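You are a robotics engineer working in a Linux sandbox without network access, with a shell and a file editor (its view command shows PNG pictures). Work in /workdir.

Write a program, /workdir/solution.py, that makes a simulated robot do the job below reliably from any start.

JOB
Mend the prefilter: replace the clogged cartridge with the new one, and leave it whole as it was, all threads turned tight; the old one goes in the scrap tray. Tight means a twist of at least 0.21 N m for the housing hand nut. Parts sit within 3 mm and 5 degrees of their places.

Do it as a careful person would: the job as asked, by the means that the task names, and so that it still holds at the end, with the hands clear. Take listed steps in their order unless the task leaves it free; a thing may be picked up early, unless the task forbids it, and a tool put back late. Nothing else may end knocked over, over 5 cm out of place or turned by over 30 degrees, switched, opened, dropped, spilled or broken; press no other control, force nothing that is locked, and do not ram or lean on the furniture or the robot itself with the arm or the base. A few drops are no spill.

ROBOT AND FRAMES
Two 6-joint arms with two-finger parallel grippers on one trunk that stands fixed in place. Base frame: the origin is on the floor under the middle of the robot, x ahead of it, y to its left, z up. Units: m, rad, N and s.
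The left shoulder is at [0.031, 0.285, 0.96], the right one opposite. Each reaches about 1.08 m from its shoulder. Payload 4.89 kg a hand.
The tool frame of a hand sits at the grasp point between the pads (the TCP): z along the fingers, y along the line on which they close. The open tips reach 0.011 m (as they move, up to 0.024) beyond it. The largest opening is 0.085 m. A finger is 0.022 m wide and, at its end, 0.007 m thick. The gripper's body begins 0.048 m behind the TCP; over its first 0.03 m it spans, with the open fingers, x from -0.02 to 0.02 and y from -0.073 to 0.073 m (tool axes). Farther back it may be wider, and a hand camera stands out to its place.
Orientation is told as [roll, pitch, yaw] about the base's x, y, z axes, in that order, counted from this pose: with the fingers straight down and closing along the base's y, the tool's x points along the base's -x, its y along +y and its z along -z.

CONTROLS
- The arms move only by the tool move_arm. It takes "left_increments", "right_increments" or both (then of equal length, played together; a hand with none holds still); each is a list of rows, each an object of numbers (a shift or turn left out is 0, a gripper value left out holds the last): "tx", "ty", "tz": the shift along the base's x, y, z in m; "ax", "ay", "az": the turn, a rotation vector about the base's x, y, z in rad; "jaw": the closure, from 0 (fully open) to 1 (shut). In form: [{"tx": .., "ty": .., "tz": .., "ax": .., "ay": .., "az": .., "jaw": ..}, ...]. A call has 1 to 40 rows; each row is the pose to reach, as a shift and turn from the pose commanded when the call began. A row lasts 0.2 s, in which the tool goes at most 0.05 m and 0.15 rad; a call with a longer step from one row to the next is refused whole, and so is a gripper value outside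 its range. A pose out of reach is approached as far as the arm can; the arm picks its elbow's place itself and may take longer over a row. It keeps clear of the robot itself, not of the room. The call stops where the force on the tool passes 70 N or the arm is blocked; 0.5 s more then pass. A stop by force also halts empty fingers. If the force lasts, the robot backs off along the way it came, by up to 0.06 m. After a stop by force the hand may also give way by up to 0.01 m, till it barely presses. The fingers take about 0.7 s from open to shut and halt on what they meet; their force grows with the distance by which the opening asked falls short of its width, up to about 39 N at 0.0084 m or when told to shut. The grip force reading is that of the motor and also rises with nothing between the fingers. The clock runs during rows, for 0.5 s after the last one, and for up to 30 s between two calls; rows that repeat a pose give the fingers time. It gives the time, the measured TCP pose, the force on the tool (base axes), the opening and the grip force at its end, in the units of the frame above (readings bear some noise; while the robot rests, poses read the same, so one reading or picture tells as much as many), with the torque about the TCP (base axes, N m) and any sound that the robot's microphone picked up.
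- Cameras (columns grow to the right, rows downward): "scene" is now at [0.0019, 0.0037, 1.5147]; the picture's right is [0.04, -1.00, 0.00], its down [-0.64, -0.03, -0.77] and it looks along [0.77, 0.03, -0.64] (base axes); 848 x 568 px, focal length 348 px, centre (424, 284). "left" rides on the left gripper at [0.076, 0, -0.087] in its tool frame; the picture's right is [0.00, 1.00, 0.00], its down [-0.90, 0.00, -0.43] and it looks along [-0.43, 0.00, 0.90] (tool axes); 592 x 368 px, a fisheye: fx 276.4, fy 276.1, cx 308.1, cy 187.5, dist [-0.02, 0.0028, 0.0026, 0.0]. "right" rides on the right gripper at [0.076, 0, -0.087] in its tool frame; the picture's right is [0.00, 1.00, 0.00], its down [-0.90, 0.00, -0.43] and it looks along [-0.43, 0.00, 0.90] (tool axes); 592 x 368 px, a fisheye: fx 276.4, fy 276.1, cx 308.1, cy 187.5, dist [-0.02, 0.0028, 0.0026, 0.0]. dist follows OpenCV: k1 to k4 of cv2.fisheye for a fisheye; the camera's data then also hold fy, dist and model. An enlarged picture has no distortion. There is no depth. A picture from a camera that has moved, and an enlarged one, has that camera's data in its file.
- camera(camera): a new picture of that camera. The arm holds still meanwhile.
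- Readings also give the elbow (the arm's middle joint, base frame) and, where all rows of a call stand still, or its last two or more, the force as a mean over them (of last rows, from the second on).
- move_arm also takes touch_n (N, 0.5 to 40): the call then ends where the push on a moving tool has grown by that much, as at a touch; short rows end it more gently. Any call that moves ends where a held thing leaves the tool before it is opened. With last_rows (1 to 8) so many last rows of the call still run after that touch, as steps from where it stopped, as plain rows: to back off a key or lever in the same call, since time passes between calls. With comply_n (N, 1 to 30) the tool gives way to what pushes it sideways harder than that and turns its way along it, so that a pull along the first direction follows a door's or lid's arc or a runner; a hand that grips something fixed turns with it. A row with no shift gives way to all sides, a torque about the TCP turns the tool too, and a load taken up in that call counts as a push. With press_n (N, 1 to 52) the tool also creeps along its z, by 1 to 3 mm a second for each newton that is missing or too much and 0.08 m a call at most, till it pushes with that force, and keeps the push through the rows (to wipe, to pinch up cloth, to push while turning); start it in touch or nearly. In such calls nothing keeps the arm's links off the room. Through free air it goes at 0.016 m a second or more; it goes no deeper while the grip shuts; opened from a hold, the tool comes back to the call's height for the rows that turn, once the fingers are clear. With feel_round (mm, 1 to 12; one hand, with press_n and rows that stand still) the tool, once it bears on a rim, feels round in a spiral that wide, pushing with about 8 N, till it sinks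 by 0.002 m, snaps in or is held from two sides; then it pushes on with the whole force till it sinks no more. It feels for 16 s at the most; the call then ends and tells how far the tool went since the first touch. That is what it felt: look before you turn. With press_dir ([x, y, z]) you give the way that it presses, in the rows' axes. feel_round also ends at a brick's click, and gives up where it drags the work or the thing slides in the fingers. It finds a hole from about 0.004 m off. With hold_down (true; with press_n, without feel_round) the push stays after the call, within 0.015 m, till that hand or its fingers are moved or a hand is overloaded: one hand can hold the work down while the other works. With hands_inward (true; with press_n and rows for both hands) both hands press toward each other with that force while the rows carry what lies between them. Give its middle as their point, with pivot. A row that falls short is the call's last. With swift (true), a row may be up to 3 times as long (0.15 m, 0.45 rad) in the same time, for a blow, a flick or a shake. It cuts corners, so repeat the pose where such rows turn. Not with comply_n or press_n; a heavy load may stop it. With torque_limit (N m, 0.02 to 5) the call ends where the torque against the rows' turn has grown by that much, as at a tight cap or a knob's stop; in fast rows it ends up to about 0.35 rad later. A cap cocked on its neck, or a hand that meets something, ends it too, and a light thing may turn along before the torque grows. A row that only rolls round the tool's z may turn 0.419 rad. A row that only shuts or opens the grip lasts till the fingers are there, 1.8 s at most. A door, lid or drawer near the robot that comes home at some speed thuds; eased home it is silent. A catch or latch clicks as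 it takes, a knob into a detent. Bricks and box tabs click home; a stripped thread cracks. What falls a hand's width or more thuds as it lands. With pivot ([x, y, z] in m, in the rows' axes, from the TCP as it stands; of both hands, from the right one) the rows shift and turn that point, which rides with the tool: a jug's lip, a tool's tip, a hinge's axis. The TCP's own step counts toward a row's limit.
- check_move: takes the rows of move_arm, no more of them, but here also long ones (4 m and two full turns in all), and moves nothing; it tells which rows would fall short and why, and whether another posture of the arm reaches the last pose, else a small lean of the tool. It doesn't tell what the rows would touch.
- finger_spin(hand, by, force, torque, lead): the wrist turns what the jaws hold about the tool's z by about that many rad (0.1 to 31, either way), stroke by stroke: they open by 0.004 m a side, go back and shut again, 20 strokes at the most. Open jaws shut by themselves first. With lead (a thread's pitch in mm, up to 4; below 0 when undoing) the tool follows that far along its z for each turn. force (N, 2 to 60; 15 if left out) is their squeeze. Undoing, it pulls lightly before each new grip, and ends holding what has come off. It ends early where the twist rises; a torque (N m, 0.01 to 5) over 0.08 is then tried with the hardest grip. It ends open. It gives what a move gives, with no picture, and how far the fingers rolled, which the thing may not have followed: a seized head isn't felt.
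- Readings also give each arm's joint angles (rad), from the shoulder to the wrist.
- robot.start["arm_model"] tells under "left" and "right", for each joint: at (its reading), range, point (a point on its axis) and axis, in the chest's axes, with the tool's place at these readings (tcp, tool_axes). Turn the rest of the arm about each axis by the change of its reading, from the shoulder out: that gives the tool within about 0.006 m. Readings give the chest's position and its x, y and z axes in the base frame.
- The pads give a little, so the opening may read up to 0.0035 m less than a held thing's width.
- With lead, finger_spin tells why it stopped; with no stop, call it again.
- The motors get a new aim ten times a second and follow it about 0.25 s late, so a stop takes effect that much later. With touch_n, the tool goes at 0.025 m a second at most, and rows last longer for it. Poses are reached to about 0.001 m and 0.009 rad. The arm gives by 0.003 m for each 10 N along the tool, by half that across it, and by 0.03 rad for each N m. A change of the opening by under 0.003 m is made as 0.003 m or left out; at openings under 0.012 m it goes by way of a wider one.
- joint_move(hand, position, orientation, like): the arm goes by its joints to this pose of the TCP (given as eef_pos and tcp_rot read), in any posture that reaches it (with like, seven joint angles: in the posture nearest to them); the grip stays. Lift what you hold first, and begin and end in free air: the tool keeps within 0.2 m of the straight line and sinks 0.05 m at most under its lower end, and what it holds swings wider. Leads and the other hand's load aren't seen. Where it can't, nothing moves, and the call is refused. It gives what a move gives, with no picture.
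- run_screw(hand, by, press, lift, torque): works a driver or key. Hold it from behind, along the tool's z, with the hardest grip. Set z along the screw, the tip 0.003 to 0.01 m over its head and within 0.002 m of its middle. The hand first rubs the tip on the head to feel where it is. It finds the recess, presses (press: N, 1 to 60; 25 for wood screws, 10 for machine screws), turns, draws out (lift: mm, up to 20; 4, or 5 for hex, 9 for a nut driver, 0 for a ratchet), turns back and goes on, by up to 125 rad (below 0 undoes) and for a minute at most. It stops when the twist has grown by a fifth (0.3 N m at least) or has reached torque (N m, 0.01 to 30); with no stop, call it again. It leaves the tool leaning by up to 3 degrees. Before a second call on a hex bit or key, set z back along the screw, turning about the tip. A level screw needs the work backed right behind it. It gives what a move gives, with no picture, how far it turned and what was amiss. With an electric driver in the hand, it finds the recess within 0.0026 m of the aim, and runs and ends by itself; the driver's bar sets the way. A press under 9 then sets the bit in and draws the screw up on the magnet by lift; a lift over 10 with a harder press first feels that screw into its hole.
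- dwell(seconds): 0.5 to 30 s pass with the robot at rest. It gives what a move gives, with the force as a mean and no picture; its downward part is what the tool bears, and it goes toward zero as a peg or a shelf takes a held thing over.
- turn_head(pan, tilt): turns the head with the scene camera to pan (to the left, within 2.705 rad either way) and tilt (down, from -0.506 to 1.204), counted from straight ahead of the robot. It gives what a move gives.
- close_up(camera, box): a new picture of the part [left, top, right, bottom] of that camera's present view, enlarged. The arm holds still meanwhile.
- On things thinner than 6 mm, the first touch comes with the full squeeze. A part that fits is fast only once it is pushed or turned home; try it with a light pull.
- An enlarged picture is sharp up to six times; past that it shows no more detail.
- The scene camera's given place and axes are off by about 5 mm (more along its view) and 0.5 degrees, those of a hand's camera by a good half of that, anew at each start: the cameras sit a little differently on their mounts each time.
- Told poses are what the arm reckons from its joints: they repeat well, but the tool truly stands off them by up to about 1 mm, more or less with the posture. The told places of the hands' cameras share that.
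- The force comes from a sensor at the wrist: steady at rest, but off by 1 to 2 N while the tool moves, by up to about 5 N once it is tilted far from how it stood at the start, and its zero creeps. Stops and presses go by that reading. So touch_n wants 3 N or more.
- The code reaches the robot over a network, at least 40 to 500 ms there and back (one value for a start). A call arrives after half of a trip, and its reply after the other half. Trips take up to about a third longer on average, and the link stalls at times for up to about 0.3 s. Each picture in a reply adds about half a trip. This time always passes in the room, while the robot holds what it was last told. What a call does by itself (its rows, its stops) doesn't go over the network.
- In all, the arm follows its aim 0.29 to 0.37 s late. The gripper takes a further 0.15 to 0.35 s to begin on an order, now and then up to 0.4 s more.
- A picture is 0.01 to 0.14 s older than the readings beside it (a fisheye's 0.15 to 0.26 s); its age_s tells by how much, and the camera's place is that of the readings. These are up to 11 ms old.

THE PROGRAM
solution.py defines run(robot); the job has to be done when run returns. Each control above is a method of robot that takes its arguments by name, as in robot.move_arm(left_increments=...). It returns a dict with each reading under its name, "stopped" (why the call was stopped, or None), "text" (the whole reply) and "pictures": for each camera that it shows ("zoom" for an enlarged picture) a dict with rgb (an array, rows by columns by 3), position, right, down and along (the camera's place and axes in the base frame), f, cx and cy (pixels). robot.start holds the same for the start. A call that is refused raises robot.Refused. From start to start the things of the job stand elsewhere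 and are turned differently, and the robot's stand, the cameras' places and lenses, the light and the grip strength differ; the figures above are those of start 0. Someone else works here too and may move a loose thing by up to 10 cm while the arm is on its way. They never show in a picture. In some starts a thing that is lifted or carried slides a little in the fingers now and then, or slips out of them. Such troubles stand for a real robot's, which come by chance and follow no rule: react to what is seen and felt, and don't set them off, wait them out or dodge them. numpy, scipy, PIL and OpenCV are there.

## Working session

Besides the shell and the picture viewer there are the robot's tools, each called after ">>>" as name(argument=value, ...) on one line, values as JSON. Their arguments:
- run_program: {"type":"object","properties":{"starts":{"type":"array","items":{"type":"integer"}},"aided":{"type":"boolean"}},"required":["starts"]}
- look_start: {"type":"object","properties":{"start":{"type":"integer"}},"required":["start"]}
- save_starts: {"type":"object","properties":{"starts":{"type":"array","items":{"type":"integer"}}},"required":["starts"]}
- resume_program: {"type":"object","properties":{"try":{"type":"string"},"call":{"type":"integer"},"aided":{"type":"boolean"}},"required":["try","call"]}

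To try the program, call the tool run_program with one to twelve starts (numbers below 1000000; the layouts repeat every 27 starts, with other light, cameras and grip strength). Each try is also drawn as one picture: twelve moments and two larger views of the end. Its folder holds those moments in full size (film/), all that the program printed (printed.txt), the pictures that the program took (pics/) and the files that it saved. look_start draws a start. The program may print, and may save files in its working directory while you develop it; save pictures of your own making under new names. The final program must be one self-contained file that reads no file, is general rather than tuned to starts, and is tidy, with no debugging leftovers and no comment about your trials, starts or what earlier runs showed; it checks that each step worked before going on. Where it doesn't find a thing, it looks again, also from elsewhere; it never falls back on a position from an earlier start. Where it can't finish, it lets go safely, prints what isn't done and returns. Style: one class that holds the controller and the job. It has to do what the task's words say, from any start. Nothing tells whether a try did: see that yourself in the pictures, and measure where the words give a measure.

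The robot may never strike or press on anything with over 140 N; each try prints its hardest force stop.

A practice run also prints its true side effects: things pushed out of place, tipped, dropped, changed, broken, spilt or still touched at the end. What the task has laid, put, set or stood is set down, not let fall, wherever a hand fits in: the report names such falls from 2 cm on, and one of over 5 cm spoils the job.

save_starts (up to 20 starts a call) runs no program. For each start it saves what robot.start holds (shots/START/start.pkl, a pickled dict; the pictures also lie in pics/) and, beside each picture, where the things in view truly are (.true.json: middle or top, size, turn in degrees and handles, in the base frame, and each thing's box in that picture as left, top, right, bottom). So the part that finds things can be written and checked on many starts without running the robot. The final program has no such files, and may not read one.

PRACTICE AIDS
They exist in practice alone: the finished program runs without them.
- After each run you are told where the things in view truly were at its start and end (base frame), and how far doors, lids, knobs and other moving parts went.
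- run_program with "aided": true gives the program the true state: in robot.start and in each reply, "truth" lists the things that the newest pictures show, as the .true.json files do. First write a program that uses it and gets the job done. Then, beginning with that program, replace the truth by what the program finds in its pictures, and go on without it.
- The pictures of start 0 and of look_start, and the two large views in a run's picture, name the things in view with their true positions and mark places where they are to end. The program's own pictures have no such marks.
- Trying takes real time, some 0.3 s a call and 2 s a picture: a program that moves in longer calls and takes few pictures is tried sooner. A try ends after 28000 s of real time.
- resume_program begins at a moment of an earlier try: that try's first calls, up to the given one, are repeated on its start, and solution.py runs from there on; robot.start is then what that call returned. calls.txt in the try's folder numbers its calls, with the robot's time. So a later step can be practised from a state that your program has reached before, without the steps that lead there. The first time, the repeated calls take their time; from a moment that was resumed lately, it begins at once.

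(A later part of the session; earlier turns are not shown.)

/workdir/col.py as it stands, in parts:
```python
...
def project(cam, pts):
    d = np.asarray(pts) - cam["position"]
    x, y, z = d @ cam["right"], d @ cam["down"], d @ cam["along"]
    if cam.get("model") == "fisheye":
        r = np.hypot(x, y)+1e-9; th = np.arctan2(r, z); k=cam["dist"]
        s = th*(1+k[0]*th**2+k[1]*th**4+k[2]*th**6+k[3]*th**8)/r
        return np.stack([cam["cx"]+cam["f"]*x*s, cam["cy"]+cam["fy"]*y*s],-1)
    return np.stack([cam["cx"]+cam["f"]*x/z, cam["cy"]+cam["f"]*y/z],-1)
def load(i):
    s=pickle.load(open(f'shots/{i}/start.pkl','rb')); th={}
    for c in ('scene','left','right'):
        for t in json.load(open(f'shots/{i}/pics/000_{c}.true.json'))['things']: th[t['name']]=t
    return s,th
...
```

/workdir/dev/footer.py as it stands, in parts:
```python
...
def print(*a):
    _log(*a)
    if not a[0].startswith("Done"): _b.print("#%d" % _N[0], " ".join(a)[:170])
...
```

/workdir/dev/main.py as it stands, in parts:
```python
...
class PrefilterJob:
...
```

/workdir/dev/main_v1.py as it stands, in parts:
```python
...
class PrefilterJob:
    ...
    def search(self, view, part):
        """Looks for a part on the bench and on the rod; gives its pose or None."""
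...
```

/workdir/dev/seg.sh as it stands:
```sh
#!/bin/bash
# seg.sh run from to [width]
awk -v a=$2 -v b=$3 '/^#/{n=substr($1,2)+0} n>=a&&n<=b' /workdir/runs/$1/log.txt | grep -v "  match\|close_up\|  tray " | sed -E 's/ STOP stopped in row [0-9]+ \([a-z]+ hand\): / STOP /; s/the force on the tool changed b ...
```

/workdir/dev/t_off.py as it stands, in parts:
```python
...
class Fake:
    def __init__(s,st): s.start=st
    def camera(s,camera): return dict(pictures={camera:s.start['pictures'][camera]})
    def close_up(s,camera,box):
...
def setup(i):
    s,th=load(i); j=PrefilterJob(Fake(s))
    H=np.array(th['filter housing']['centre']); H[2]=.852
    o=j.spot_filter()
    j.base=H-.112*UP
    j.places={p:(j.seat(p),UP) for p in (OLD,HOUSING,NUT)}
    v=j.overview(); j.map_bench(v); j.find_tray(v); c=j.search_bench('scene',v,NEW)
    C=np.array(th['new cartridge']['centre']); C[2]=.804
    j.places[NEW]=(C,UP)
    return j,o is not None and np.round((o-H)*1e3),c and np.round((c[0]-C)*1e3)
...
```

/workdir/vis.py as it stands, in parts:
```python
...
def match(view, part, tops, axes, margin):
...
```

```bash
cd /workdir && for f in runs/01[57]_start*/log.txt; do grep -H -B2 "has slipped" $f | grep "left the tool" | sed -E 's/log.txt.//; s/ F\[.*//' ; done; for f in runs/014_start{5,7,12}; do grep -h "left the tool" $f/calls.txt $f/printed.txt | cut -c1-200 | head -2; done; head -c 600 runs/014_start12/calls.txt; cat runs/014_start12/printed.txt | head -5 | cut -c1-200
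```

```text
runs/015_start20/#200 400.4 lift>rise>go R p[0.7504,-0.1635,0.9131] r[0.002,0.0,0.211]
runs/015_start23/#175 366.1 lift>rise>go R p[0.7367,-0.1426,0.9032] r[0.001,-0.082,0.216]
runs/015_start23/#197 421.0 lift>rise>go R p[0.7414,-0.1427,0.9478] r[0.009,-0.075,0.208]
runs/015_start5/#94 197.2 lift>rise>go L p[0.8502,0.0904,0.9491] r[0.0,-0.002,-0.211]
runs/017_start27/#105 236.8 lift>rise>go R p[0.8487,-0.0093,0.9495] r[-0.003,-0.084,0.321]
1 2.4 s move_arm
2 4.9 s move_arm
3 6.1 s turn_head
4 6.3 s camera
5 6.6 s close_up
6 9.2 s move_arm
7 13.0 s move_arm
8 13.2 s camera
9 13.6 s close_up
10 16.3 s move_arm
11 18.2 s move_arm
12 18.4 s close_up
13 21.6 s move_arm
14 23.0 s move_arm
15 23.2 s close_up
16 25.2 s move_arm
17 26.7 s move_arm
18 28.5 s move_arm
19 29.9 s move_arm
20 31.4 s move_arm
21 36.3 s move_arm
22 36.5 s close_up
23 37.0 s close_up
24 37.8 s close_up
25 42.8 s move_arm
26 43.0 s close_up
27 48.1 s move_arm
28 48.3 s close_up
29 48.8 s close_up
30 49.5 s close_up
31 51.2 s move_arm
32 55.3 s move_arm
33 56.8 s #148 Could not yet fit the new cartridge: the new cartridge has slipped out of the fingers
```

```bash
cd /workdir && dev/seg.sh 015_start5 94 103 150 | grep "fit hous" ; echo; dev/seg.sh 017_start27 105 114 150| grep "fit hous"; echo; dev/seg.sh 017_start27 263 301 150 | grep -v "fit clog"; echo;  dev/seg.sh 017_start28 196 222 150 | grep -v "fit clog\|fit hand"; awk '/^#36[2-3] /,/^#364 /' runs/017_start39/log.txt | grep "0.94\|0.95" | cut -c1-120
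```

```text
     fit housing [0.8505, 0.0901, 0.8517] axis [-0.006, 0.001] q 0.83 moved [0.0, -0.1, -20.1] ERR [0.5, 0.1, -0.3] tilt 0
     fit housing [0.8496, 0.0902, 0.853] axis [0.005, -0.004] q 0.78 moved [-0.9, 0.1, 1.5] ERR [-0.4, 0.2, 1.0] tilt 0

     fit housing [0.8499, -0.0145, 0.872] axis [-0.005, -0.128] q 0.86 moved [-0.0, -5.1, 0.1] ERR [-0.1, -4.5, -3.0] tilt 7

#263  rise>go>look camera {'camera': 'scene'}
Could not yet screw the hand nut tight: TEST DROP hand nut row 1/8 -> [1.027, -0.13, 0.749] tilt 0
#264 577.5 travel>rise>go R p[1.0208,-0.1306,0.9227] r[0.005,-0.518,0.21] F[0.9,-0.4,0.1] Tz0.01 w0.0407
#265 582.2 rest>travel>go R p[0.51,-0.3906,1.1204] r[-0.004,-0.002,0.002] F[0.2,-0.9,0.6] Tz-0.01 w0.0407
     fit hand nut [1.0083, -0.1669, 0.7591] axis [0.0, 0.0] q 0.63 moved [-0.6, 1.6, 0.0] ERR [-18.7, -36.9, 0.1] tilt 0
     fit hand nut [1.0018, -0.1667, 0.759] axis [-0.731, 0.014] q 0.57 moved [-4.1, 1.7, 0.0] ERR [-25.2, -36.7, -0.0] tilt 0
     fit hand nut [0.7649, 0.1731, 0.759] axis [0.726, -0.088] q 0.62 moved [8.0, -3.4, 0.0] ERR [-262.1, 303.1, -0.0] tilt 0
     fit hand nut [1.0087, -0.1679, 0.7564] axis [0.936, -0.353] q 0.46 moved [2.8, -2.4, 0.0] ERR [-18.3, -37.9, -2.6] tilt 0
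     fit hand nut [0.8215, -0.0629, 0.7564] axis [0.03, 1.0] q 0.31 moved [-7.4, 0.6, 0.0] ERR [-205.5, 67.1, -2.6] tilt 0
     fit hand nut [0.8226, 0.0448, 0.7564] axis [0.021, -1.0] q 0.38 moved [-0.3, 3.3, 0.0] ERR [-204.4, 174.8, -2.6] tilt 0
     fit hand nut [1.0195, -0.1689, 0.7401] axis [0.0, 0.0] q 0.69 moved [1.5, -0.4, 0.0] ERR [-7.5, -38.9, -18.9] tilt 0
Could not yet screw the hand nut tight: the hand nut is out of reach
     fit hand nut [1.0083, -0.1669, 0.7591] axis [0.0, 0.0] q 0.63 moved [-0.6, 1.6, 0.0] ERR [-18.7, -36.9, 0.1] tilt 0
     fit hand nut [1.0018, -0.1665, 0.759] axis [-0.73, 0.036] q 0.56 moved [-4.1, -1.0, 0.0] ERR [-25.2, -36.5, -0.0] tilt 0
     fit hand nut [0.7479, 0.1672, 0.759] axis [0.709, -0.179] q 0.57 moved [-9.0, -9.3, 0.0] ERR [-279.1, 297.2, -0.0] tilt 0
     fit hand nut [0.7642, 0.2013, 0.759] axis [0.727, -0.08] q 0.57 moved [4.3, -2.2, 0.0] ERR [-262.8, 331.3, -0.0] tilt 0
     fit hand nut [1.0089, -0.168, 0.7564] axis [0.937, -0.348] q 0.45 moved [3.0, -2.5, 0.0] ERR [-18.1, -38.0, -2.6] tilt 0
     fit hand nut [0.8178, -0.063, 0.7564] axis [0.015, 1.0] q 0.33 moved [3.9, -5.6, 0.0] ERR [-209.2, 67.0, -2.6] tilt 0
     fit hand nut [1.1641, -0.5936, 0.7564] axis [-0.995, -0.099] q 0.16 moved [8.1, 0.9, 0.0] ERR [137.1, -463.6, -2.6] tilt 0
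     fit hand nut [1.0195, -0.1689, 0.7401] axis [0.0, 0.0] q 0.69 moved [1.5, -0.4, 0.0] ERR [-7.5, -38.9, -18.9] tilt 0
Could not yet screw the hand nut tight: the hand nut is out of reach
     fit hand nut [1.0083, -0.1669, 0.7591] axis [0.0, 0.0] q 0.66 moved [-0.6, 1.5, 0.0] ERR [-18.7, -36.9, 0.1] tilt 0
     fit hand nut [1.0023, -0.1652, 0.759] axis [-0.702, 0.203] q 0.54 moved [-6.6, 0.3, 0.0] ERR [-24.7, -35.2, -0.0] tilt 0
     fit hand nut [0.7649, 0.1731, 0.759] axis [0.726, -0.087] q 0.63 moved [8.1, -3.4, 0.0] ERR [-262.1, 303.1, -0.0] tilt 0
     fit hand nut [1.0087, -0.1661, 0.7564] axis [1.0, -0.002] q 0.48 moved [2.8, -0.6, 0.0] ERR [-18.3, -36.1, -2.6] tilt 0
     fit hand nut [0.8358, -0.0717, 0.7564] axis [-0.802, 0.597] q 0.35 moved [6.9, -8.1, 0.0] ERR [-191.2, 58.3, -2.6] tilt 0
     fit hand nut [0.8221, -0.0435, 0.7564] axis [0.822, 0.57] q 0.35 moved [8.2, 5.0, 0.0] ERR [-204.9, 86.5, -2.6] tilt 0
     fit hand nut [1.0195, -0.1689, 0.7401] axis [0.0, 0.0] q 0.68 moved [1.5, -0.4, 0.0] ERR [-7.5, -38.9, -18.9] tilt 0
#294 651.4 stand_up>approach>set_jaws R p[0.51,-0.3905,1.1204] r[-0.004,-0.002,0.002] F[-0.2,-0.7,0.4] Tz0.0 w0.0508
#295 656.0 approach>travel>go R p[1.0032,-0.167,0.9224] r[0.0,-0.396,0.101] F[0.5,-0.4,0.8] Tz0.02 w0.0508
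#296 662.0 approach>descend>feel_to R p[1.003,-0.1674,0.7997] r[0.0,-0.396,0.101] F[0.6,-0.4,0.4] Tz0.03 w0.0508
     fit hand nut [1.0189, -0.1695, 0.753] axis [0.0, 0.0] q 0.57 moved [10.5, -2.6, -6.1] ERR [-8.1, -39.5, -6.0] tilt 0
#298 664.2 stand_up>approach>go R p[1.0136,-0.1705,0.7989] r[-0.002,-0.405,0.101] F[0.8,-0.5,0.7] Tz0.01 w0.0508
#299 666.8 approach>descend>feel_to R p[1.0144,-0.1696,0.7634] r[0.0,-0.405,0.101] F[0.5,-0.9,1.8] Tz0.04 w0.0508 STOP touch
     fit hand nut [1.0204, -0.1688, 0.7513] axis [0.0, 0.0] q 0.47 moved [1.5, 0.7, -1.7] ERR [-6.6, -38.8, -7.7] tilt 0
Could not yet screw the hand nut tight: the right camera does not find the hand nut where it should be
#301 670.0 travel>rise>go R p[1.0146,-0.1695,0.9231] r[-0.002,-0.405,0.101] F[0.8,-0.5,0.1] Tz0.01 w0.0508

#196 393.4 carry>travel>go R p[0.7994,-0.0097,0.9495] r[-0.005,0.002,0.309] F[-0.4,-0.4,0.4] Tz-0.02 w0.0661
#197 397.0 carry>travel>go dwell {'seconds': 3}
#198  travel>go>look camera {'camera': 'scene'}
Could not yet put the housing back: TEST DROP housing row 3/9 -> [0.819, -0.244, 0.923] tilt 0
#199 401.4 rest>travel>go R p[0.5098,-0.3899,1.1202] r[0.002,0.0,0.005] F[-0.4,0.3,0.0] Tz-0.02 w0.0661
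     fit housing [0.8015, -0.0186, 0.849] axis [0.061, -0.103] q 0.15 moved [1.9, -8.9, -23.0] ERR [-17.5, 225.4, -113.0] tilt 0
     fit housing [0.8438, -0.2362, 0.8181] axis [0.0, 0.0] q 0.65 moved [-0.8, -1.4, 0.0] ERR [24.8, 7.8, -143.9] tilt 0
     fit housing [0.8978, -0.2529, 0.7689] axis [0.955, -0.295] q 0.48 moved [37.8, -12.0, -0.0] ERR [78.8, -8.9, -193.1] tilt 0
     fit housing [0.8438, -0.2364, 0.7689] axis [-0.973, 0.231] q 0.40 moved [-40.1, 10.5, -0.0] ERR [24.8, 7.6, -193.1] tilt 0
     fit housing [0.8877, -0.2468, 0.7689] axis [0.973, -0.231] q 0.47 moved [51.7, -14.9, -0.0] ERR [68.7, -2.8, -193.1] tilt 0
     fit housing [0.8438, -0.2362, 0.7401] axis [0.0, 0.0] q 0.82 moved [-0.8, -1.4, 0.0] ERR [24.8, 7.8, -221.9] tilt 0
#216 447.6 stand_up>approach>set_jaws R p[0.5099,-0.3898,1.1202] r[0.002,0.0,0.005] F[0.0,0.1,0.0] Tz-0.02 w0.076
#217 451.1 approach>travel>go R p[0.8382,-0.2366,0.9231] r[-0.004,-0.803,0.107] F[-0.4,-0.5,2.2] Tz0.01 w0.076
#218 454.6 approach>descend>feel_to R p[0.838,-0.2367,0.858] r[-0.004,-0.803,0.107] F[-0.7,-0.5,2.4] Tz0.01 w0.076
     fit housing [0.8423, -0.2359, 0.739] axis [0.0, 0.0] q 0.81 moved [-1.6, 0.3, -1.1] ERR [23.3, 8.1, -223.0] tilt 0
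#220 456.6 stand_up>approach>go R p[0.8371,-0.2367,0.8582] r[0.011,-0.796,0.096] F[-0.4,-0.2,2.3] Tz-0.02 w0.076
#221 460.8 approach>descend>feel_to R p[0.8369,-0.2373,0.7796] r[0.014,-0.796,0.096] F[-0.8,-0.4,2.9] Tz0.0 w0.076 STOP touch
Could not yet put the housing back: the right hand meets something on its way down
#222 463.1 travel>rise>go R p[0.8365,-0.2371,0.9236] r[0.011,-0.796,0.098] F[-0.5,-0.2,2.0] Tz-0.03 w0.076
     fit hand nut [0.9436, -0.6673, 0.7567] axis [-0.571, -0.821] q 0.77 moved [2.5, -19.3, 0.0] ERR [132.6, -487.3, -17
     match hand nut [0.9436, -0.6673, 0.7567] [-0.57, -0.82, 0.0] score 0.42 err [132.6, -487.3, -17.3]
```

```bash
cd /workdir && dev/seg.sh 017_start33 186 265 150 | grep -v "fit clog\|fit hand\|fit hous" | grep -v "q 0.[0-3]"; echo; dev/seg.sh 017_start38 268 345 150 | grep -v "fit clog\|fit hous" | grep -v "q 0.[0-3]" | head -70
```

```text
#186  rise>go>look camera {'camera': 'scene'}
Could not yet fit the new cartridge: TEST DROP new cartridge row 2/8 -> [0.672, -0.032, 0.764] tilt 84
#187 419.8 rest>travel>go R p[0.51,-0.3896,1.1198] r[0.0,0.0,0.0] F[0.1,0.5,-0.4] Tz0.0 w0.0517
     fit new cartridge [0.7019, -0.0296, 0.7621] axis [0.998, 0.057] q 0.50 moved [27.3, 1.3, -0.0] ERR [29.9, 2.4, -31.9] tilt 84
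#211 473.1 viewpoints>travel>go L p[0.5492,0.2408,1.0402] r[-0.003,-0.204,0.002] F[1.0,-0.1,1.0] Tz0.0 w0.0616
#212  survey>viewpoints>look camera {'camera': 'left'}
     fit new cartridge [0.6411, -0.0325, 0.7621] axis [-1.0, 0.011] q 0.48 moved [-36.6, 1.4, -0.0] ERR [-30.9, -0.5, -31.9] tilt 84
#223 500.6 viewpoints>travel>go L p[0.5502,0.0399,1.0402] r[-0.002,-0.204,0.002] F[0.4,0.1,0.4] Tz-0.02 w0.0616
#224  survey>viewpoints>look camera {'camera': 'left'}
     fit new cartridge [0.6417, -0.0341, 0.7621] axis [-0.999, -0.05] q 0.53 moved [-32.9, -0.2, -0.0] ERR [-30.3, -2.1, -31.9] tilt 84
#235 529.9 rest>travel>go L p[0.5102,0.39,1.1207] r[0.0,0.002,-0.004] F[1.3,-0.6,0.6] Tz-0.03 w0.0616
#236 532.2 viewpoints>travel>go R p[0.5503,-0.2599,1.04] r[0.0,-0.199,-0.004] F[-1.4,0.0,0.2] Tz0.02 w0.0517
#237  survey>viewpoints>look camera {'camera': 'right'}
     fit new cartridge [0.7036, -0.0266, 0.7621] axis [0.993, 0.117] q 0.52 moved [32.0, 4.4, -0.0] ERR [31.6, 5.4, -31.9] tilt 84
#248 561.8 viewpoints>travel>go R p[0.5497,-0.06,1.0403] r[0.0,-0.199,-0.004] F[-1.1,-0.4,-0.1] Tz0.03 w0.0517
#249  survey>viewpoints>look camera {'camera': 'right'}
     fit new cartridge [0.7042, -0.0295, 0.7621] axis [0.998, 0.067] q 0.55 moved [32.5, 1.4, -0.0] ERR [32.2, 2.5, -31.9] tilt 84
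#257 577.5 rest>travel>go R p[0.5102,-0.3901,1.1201] r[-0.004,-0.003,0.003] F[-1.2,1.2,0.5] Tz0.03 w0.0517
#258 579.5 stand_up>approach>set_jaws R p[0.5102,-0.39,1.12] r[-0.004,-0.003,0.003] F[-1.4,1.4,0.8] Tz0.04 w0.0616
#259 583.4 approach>travel>go R p[0.6854,-0.0306,0.923] r[0.0,0.002,0.07] F[-0.7,0.8,-0.2] Tz0.02 w0.0616
#260 588.4 approach>descend>feel_to R p[0.6867,-0.0306,0.8239] r[0.0,0.002,0.07] F[-0.3,-0.4,-0.2] Tz0.05 w0.0616
     fit new cartridge [0.7007, -0.0303, 0.7667] axis [0.997, 0.072] q 0.54 moved [-3.1, -0.7, 4.6] ERR [28.7, 1.7, -27.3] tilt 84
#262 594.9 stand_up>approach>go R p[0.6826,-0.0315,0.824] r[0.0,0.002,0.07] F[-0.7,-0.3,-0.9] Tz0.02 w0.0616
#263 598.0 approach>descend>feel_to R p[0.6826,-0.0315,0.7742] r[0.0,0.002,0.07] F[-0.7,0.9,0.6] Tz0.03 w0.0616
     fit new cartridge [0.6999, -0.03, 0.7652] axis [0.997, 0.078] q 0.46 moved [-0.8, 0.3, -1.5] ERR [27.9, 2.0, -28.8] tilt 84
Could not yet fit the new cartridge: the right camera does not find the new cartridge where it should be
#265 601.2 travel>rise>go R p[0.6829,-0.0317,0.9236] r[0.002,-0.002,0.07] F[-0.1,0.1,-0.8] Tz-0.01 w0.0616

     fit hand nut [0.8735, 0.4699, 0.7594] axis [0.731, 0.013] q 0.40 moved [1.1, 1.0, -0.0] ERR [-59.5, 153.9, -16.6] tilt 90
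     fit hand nut [0.8764, 0.1041, 0.7594] axis [0.731, 0.006] q 0.49 moved [1.1, -4.9, -0.0] ERR [-56.6, -211.9, -16.6] tilt 90
     fit hand nut [0.9272, 0.3159, 0.7568] axis [-0.08, -0.997] q 0.40 moved [-5.2, -0.0, -0.0] ERR [-5.8, -0.1, -19.2] tilt 90
     fit hand nut [0.896, 0.4607, 0.7568] axis [0.594, -0.804] q 0.40 moved [11.6, -2.1, -0.0] ERR [-37.0, 144.7, -19.2] tilt 90
     fit hand nut [0.8911, 0.1081, 0.7568] axis [-0.465, -0.885] q 0.42 moved [9.8, -0.9, -0.0] ERR [-41.9, -207.9, -19.2] tilt 90
#281 676.1 viewpoints>travel>go L p[0.6007,0.0894,1.0402] r[-0.002,-0.205,-0.005] F[-0.2,0.1,0.0] Tz0.01 w0.0756
#282  survey>viewpoints>look camera {'camera': 'left'}
     fit hand nut [0.8786, -0.1028, 0.7594] axis [0.731, 0.024] q 0.51 moved [3.3, -10.7, -0.0] ERR [-54.4, -418.8, -16.6] tilt 90
     fit hand nut [1.1054, 0.4839, 0.7594] axis [0.636, -0.361] q 0.44 moved [-12.9, 3.0, -0.0] ERR [172.4, 167.9, -16.6] tilt 90
     fit hand nut [1.1293, 0.4776, 0.7568] axis [-0.87, 0.493] q 0.40 moved [8.0, -9.3, -0.0] ERR [196.3, 161.6, -19.2] tilt 90
     fit hand nut [0.8955, -0.0946, 0.7568] axis [-0.513, -0.859] q 0.42 moved [8.2, -8.6, -0.0] ERR [-37.5, -410.6, -19.2] tilt 90
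#296 712.8 rest>travel>go L p[0.51,0.3899,1.1207] r[0.006,0.0,-0.004] F[-0.1,-0.5,-0.3] Tz0.0 w0.0756
#297 715.6 viewpoints>travel>go R p[0.5998,-0.2097,1.0398] r[0.005,-0.199,-0.003] F[0.4,0.8,0.9] Tz0.01 w0.0852
#298  survey>viewpoints>look camera {'camera': 'right'}
     fit hand nut [0.9361, 0.3231, 0.7594] axis [-0.238, -0.691] q 0.64 moved [0.7, -1.8, -0.0] ERR [3.1, 7.1, -16.6] tilt 90
     fit hand nut [0.9371, 0.3302, 0.7568] axis [0.248, 0.969] q 0.74 moved [1.7, 5.3, -0.0] ERR [4.1, 14.2, -19.2] tilt 90
     fit hand nut [0.9434, 0.3294, 0.7405] axis [0.0, 0.0] q 0.40 moved [-4.0, -10.5, -0.0] ERR [10.4, 13.4, -35.5] tilt 90
#307 733.7 rest>travel>go R p[0.5104,-0.3902,1.1206] r[-0.002,-0.002,0.002] F[0.3,1.1,0.0] Tz0.01 w0.0852
#308 735.9 stand_up>approach>set_jaws L p[0.51,0.3898,1.1207] r[0.006,0.0,-0.004] F[-0.1,-0.4,0.0] Tz0.0 w0.0504
#309 740.5 approach>travel>go L p[0.5098,0.3902,1.1204] r[-0.002,0.004,-1.633] F[0.0,-0.2,-0.2] Tz0.0 w0.0504
#310 744.7 approach>travel>go L p[0.9366,0.3273,0.9233] r[-0.004,-0.162,-1.82] F[0.0,-0.2,0.2] Tz0.0 w0.0504
#311 750.4 approach>descend>feel_to L p[0.9363,0.3275,0.8134] r[-0.004,-0.162,-1.82] F[-0.2,-0.3,-0.4] Tz0.02 w0.0504
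     fit hand nut [0.9359, 0.3249, 0.7553] axis [0.295, 0.956] q 0.78 moved [-1.2, -5.3, -1.5] ERR [2.9, 8.9, -20.7] tilt 90
#313 755.6 stand_up>approach>go L p[0.9349,0.3221,0.8129] r[0.005,-0.159,-1.868] F[-0.2,0.2,0.3] Tz0.03 w0.0504
#314 758.6 approach>descend>feel_to L p[0.935,0.3221,0.7683] r[0.005,-0.159,-1.868] F[-0.1,-0.5,0.3] Tz0.02 w0.0504
     fit hand nut [0.9359, 0.3249, 0.7553] axis [0.295, 0.955] q 0.75 moved [0.0, 0.1, -0.0] ERR [2.9, 8.9, -20.7] tilt 90
#316 761.1 stand_up>approach>go L p[0.9352,0.3221,0.7684] r[-0.002,-0.162,-1.866] F[-0.1,-0.4,0.4] Tz0.01 w0.0504
#317 762.9 stand_up>lift>set_jaws L p[0.9352,0.3221,0.7684] r[-0.002,-0.162,-1.866] F[-0.1,-0.6,0.3] Tz0.01 w0.0295
#318 765.5 lift>rise>go L p[0.9349,0.3222,0.9136] r[-0.002,-0.162,-1.866] F[-0.5,-0.8,-0.6] Tz0.0 w0.0295
#319 767.2 travel>rise>go L p[0.9348,0.3221,0.9171] r[-0.002,-0.162,-1.866] F[-0.6,-0.5,-1.0] Tz0.0 w0.0295
#320 771.4 carry>travel>go L p[0.9353,0.3219,0.9173] r[-0.002,0.005,-0.449] F[-0.2,-0.4,-0.6] Tz0.0 w0.0295
#321 775.6 carry>travel>go L p[0.9347,0.3226,0.9172] r[-0.002,0.0,0.99] F[-0.5,-0.8,-0.4] Tz0.0 w0.0295
#322 778.3 carry>travel>go L p[0.8703,0.3673,0.9175] r[0.007,0.588,1.052] F[-0.1,-0.4,0.6] Tz-0.02 w0.0295
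#323 780.5 set_down>carry>go L p[0.8696,0.3672,0.7913] r[0.007,0.586,1.052] F[-0.3,-0.8,0.8] Tz0.0 w0.0295
     fit hand nut [0.8639, 0.3572, 0.7849] axis [-0.37, -0.651] q 0.71 moved [-0.1, -0.5, 1.2] ERR [-3.1, -5.8, -14.1] tilt 47
#325 783.3 set_down>line_up>go L p[0.8704,0.3675,0.7854] r[0.004,0.614,1.051] F[0.0,-0.4,0.8] Tz-0.01 w0.0295
#326 785.5 park>set_down>feel_to L p[0.8703,0.3681,0.7665] r[0.004,0.614,1.051] F[-1.0,-0.6,2.1] Tz0.0 w0.0295 STOP touch
#327 787.3 set_down>release>set_jaws L p[0.8703,0.3681,0.7665] r[0.004,0.614,1.051] F[-0.3,-0.6,0.7] Tz0.0 w0.0504
#328 790.1 travel>rise>go L p[0.8704,0.3681,0.9235] r[0.004,0.614,1.051] F[0.1,-0.4,0.5] Tz-0.05 w0.0504
#329 794.0 rest>travel>go L p[0.5099,0.3904,1.1194] r[0.002,-0.002,-0.005] F[-0.4,-0.3,-0.5] Tz0.0 w0.0504
     fit hand nut [0.8594, 0.3575, 0.7594] axis [-0.364, -0.634] q 0.80 moved [-1.0, -3.4, -0.0] ERR [-7.6, -6.5, -14.6] tilt 47
     fit hand nut [0.8657, 0.3627, 0.7568] axis [0.922, 0.387] q 0.44 moved [8.3, 4.8, -0.0] ERR [-1.3, -1.3, -17.2] tilt 47
     fit hand nut [0.9083, -0.1531, 0.7568] axis [0.35, 0.937] q 0.40 moved [15.0, -7.0, -0.0] ERR [41.3, -517.1, -17.2] tilt 47
#338 814.4 stand_up>approach>set_jaws L p[0.51,0.3904,1.1193] r[0.002,-0.002,-0.005] F[-0.3,-0.6,-0.6] Tz-0.01 w0.0504
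#339 818.2 approach>travel>go L p[0.8587,0.3557,0.9236] r[-0.004,-0.4,1.054] F[-0.7,-0.3,-0.6] Tz-0.04 w0.0504
#340 824.0 approach>descend>feel_to L p[0.8586,0.3567,0.8119] r[-0.004,-0.4,1.054] F[-0.7,-0.4,-0.7] Tz-0.03 w0.0504
     fit hand nut [0.8634, 0.357, 0.7593] axis [-0.38, -0.624] q 0.83 moved [4.0, -0.6, -0.1] ERR [-3.6, -7.0, -14.7] tilt 47
#342 829.2 stand_up>approach>go L p[0.8623,0.3554,0.8113] r[-0.003,-0.4,1.028] F[-0.3,0.0,-0.8] Tz-0.04 w0.0504
#343 832.2 approach>descend>feel_to L p[0.8621,0.3556,0.7679] r[-0.003,-0.4,1.028] F[-0.3,-0.1,-0.4] Tz-0.01 w0.0504
     fit hand nut [0.8634, 0.3569, 0.759] axis [-0.37, -0.631] q 0.71 moved [0.0, -0.1, -0.3] ERR [-3.6, -7.1, -15.0] tilt 47
#345 834.7 stand_up>approach>go L p[0.8631,0.3554,0.768] r[0.006,-0.394,1.016] F[-0.5,0.0,-1.1] Tz-0.03 w0.0504
```

```bash
cd /workdir && cat > dev/t_fp.py <<'EOF'
import re,glob,sys,numpy as np,collections
S=collections.defaultdict(list)
for f in sorted(sum((glob.glob('/workdir/runs/%s*/log.txt'%a) for a in sys.argv[1:]),[])):
    L=open(f).read().split('\n'); cam=None
    for i,l in enumerate(L[:-1]):
        m=re.search(r"'camera': '(\w+)'",l)
        if m: cam=m[1]
        m=re.match(r'\s+fit (.*?) (\[.*?\]) axis (\[.*?\]) q ([\d.]+) .* ERR (\[.*?\]) tilt (\d+)',l)
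        k=re.match(r'\s+match (.*?) (\[.*?\]) (\[.*?\]) score ([-\d.]+)',L[i+1])
        if m and k and k[2]==m[2]:
            e=np.hypot(*eval(m[5])[:2]); az=eval(k[3])[2]; t=int(m[6])
            here=e<(50 if m[1]!='hand nut' else 22); same=abs(np.degrees(np.arccos(az))-t)<15
            S[m[1],'scene' if cam=='scene' else 'hand','true%d'%(round(t/45)*45) if here and same else 'wrongtilt' if here else 'false'].append((float(m[4]),float(k[4]),f.split('/')[-2][-7:]))
for k in sorted(S):
    a=np.array([x[:2] for x in S[k]]); print(k,len(a),'q %.2f-%.2f'%(a[:,0].min(),a[:,0].max()),'m %.2f-%.2f'%(a[:,1].min(),a[:,1].max()), sorted(set(S[k]),key=lambda x:-x[0]-x[1])[:5] if k[2][:4]!='true' else '')
EOF
python3 dev/t_fp.py 015 017
```

```text
('clogged cartridge', 'hand', 'true90') 3 q 0.55-0.70 m 0.00-0.36 
('clogged cartridge', 'scene', 'true0') 93 q 0.72-0.82 m 0.00-0.85 
('clogged cartridge', 'scene', 'true90') 19 q 0.67-0.85 m 0.31-0.56 
('clogged cartridge', 'scene', 'wrongtilt') 6 q 0.65-0.70 m 0.00-0.85 [(0.7, 0.85, 'start36'), (0.69, 0.82, 'start36'), (0.65, 0.7, 'start29'), (0.66, 0.63, 'start22'), (0.66, 0.57, 'start22')]
('hand nut', 'hand', 'true90') 2 q 0.64-0.74 m 0.83-0.88 
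('hand nut', 'hand', 'wrongtilt') 1 q 0.64-0.64 m 0.78-0.78 [(0.64, 0.78, 'start38')]
('hand nut', 'scene', 'false') 65 q 0.54-0.83 m -0.14-0.99 [(0.69, 0.99, 'start27'), (0.68, 0.98, 'start27'), (0.66, 0.98, 'start27'), (0.65, 0.99, 'start27'), (0.63, 0.99, 'start27')]
('hand nut', 'scene', 'true0') 123 q 0.73-0.86 m 0.60-1.00 
('hand nut', 'scene', 'true180') 15 q 0.56-0.72 m 0.00-0.99 
('hand nut', 'scene', 'true45') 34 q 0.60-0.82 m 0.79-1.00 
('hand nut', 'scene', 'true90') 1 q 0.56-0.56 m 0.86-0.86 
('hand nut', 'scene', 'wrongtilt') 47 q 0.54-0.68 m 0.00-1.00 [(0.68, 0.99, 'start29'), (0.67, 0.99, 'start29'), (0.66, 0.99, 'start29'), (0.65, 0.99, 'start29'), (0.64, 0.99, 'start29')]
('housing', 'scene', 'true0') 108 q 0.60-0.89 m 0.76-1.00 
('housing', 'scene', 'true90') 7 q 0.69-0.75 m 0.73-0.99 
('housing', 'scene', 'wrongtilt') 18 q 0.54-0.82 m 0.87-0.99 [(0.82, 0.94, 'start28'), (0.79, 0.95, 'start28'), (0.61, 0.97, 'start23'), (0.59, 0.98, 'start39'), (0.58, 0.99, 'start39')]
('new cartridge', 'hand', 'true0') 1 q 0.85-0.85 m 0.91-0.91 
('new cartridge', 'hand', 'true90') 3 q 0.54-0.55 m 0.71-0.76 
('new cartridge', 'hand', 'wrongtilt') 1 q 0.74-0.74 m 0.91-0.91 [(0.74, 0.91, 'start39')]
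('new cartridge', 'scene', 'true0') 174 q 0.66-0.78 m 0.80-1.00 
('new cartridge', 'scene', 'true90') 1 q 0.74-0.74 m 0.94-0.94 
('new cartridge', 'scene', 'wrongtilt') 1 q 0.64-0.64 m 0.94-0.94 [(0.64, 0.94, 'start39')]
```

View /workdir/runs/017_start28/film.png

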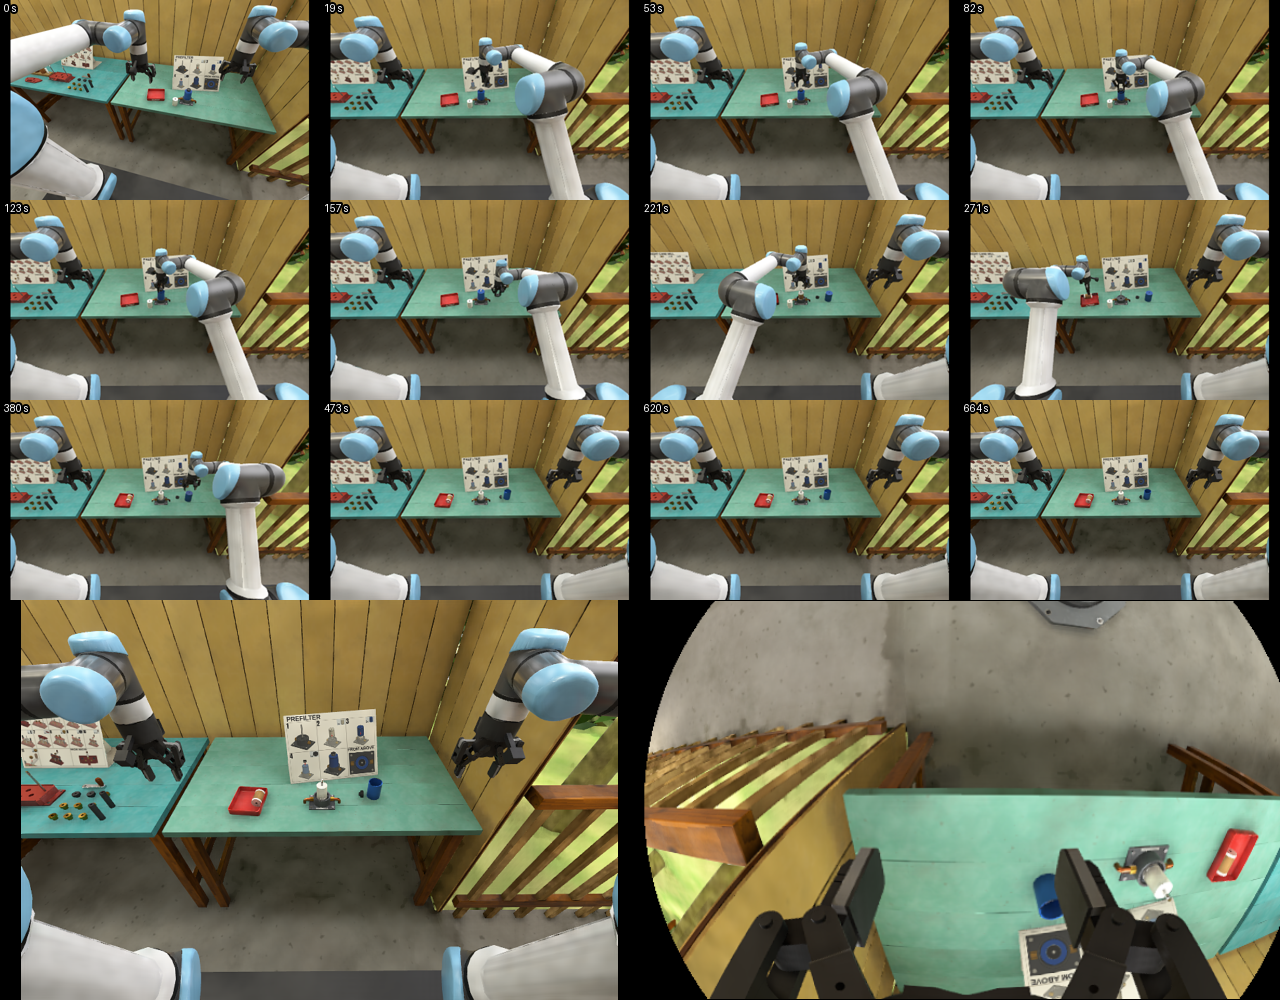

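```bash
cd /workdir && cat > dev/t_wall.py <<'EOF'
from t_off import *
ims=[]
for i in range(27):
    s,th=load(i); v=s['pictures']['scene']; H=np.array(th['filter housing']['centre']); H[2]=.74
    im=np.ascontiguousarray(v['rgb'][...,::-1])
    for y in (-.7,-.6,.6,.7):
        p=PrefilterJob.project(v,H+np.array([[-.18,y,0],[.3,y,0]])).astype(int)
        cv2.line(im,tuple(map(int,p[0])),tuple(map(int,p[1])),(255,0,255) if abs(y)<.65 else (0,0,255),2)
    im=cv2.resize(im,(424,284),interpolation=cv2.INTER_AREA); cv2.putText(im,'%d y%.2f'%(i,H[1]),(5,20),0,.6,(255,255,255),2); ims.append(im)
ims=ims[::2]+ims[1:4:2]
cv2.imwrite('/workdir/v/walls.png',np.vstack([np.hstack(ims[k:k+4]) for k in range(0,16,4)]))
EOF
python3 dev/t_wall.py
```

```text
(no output)
```

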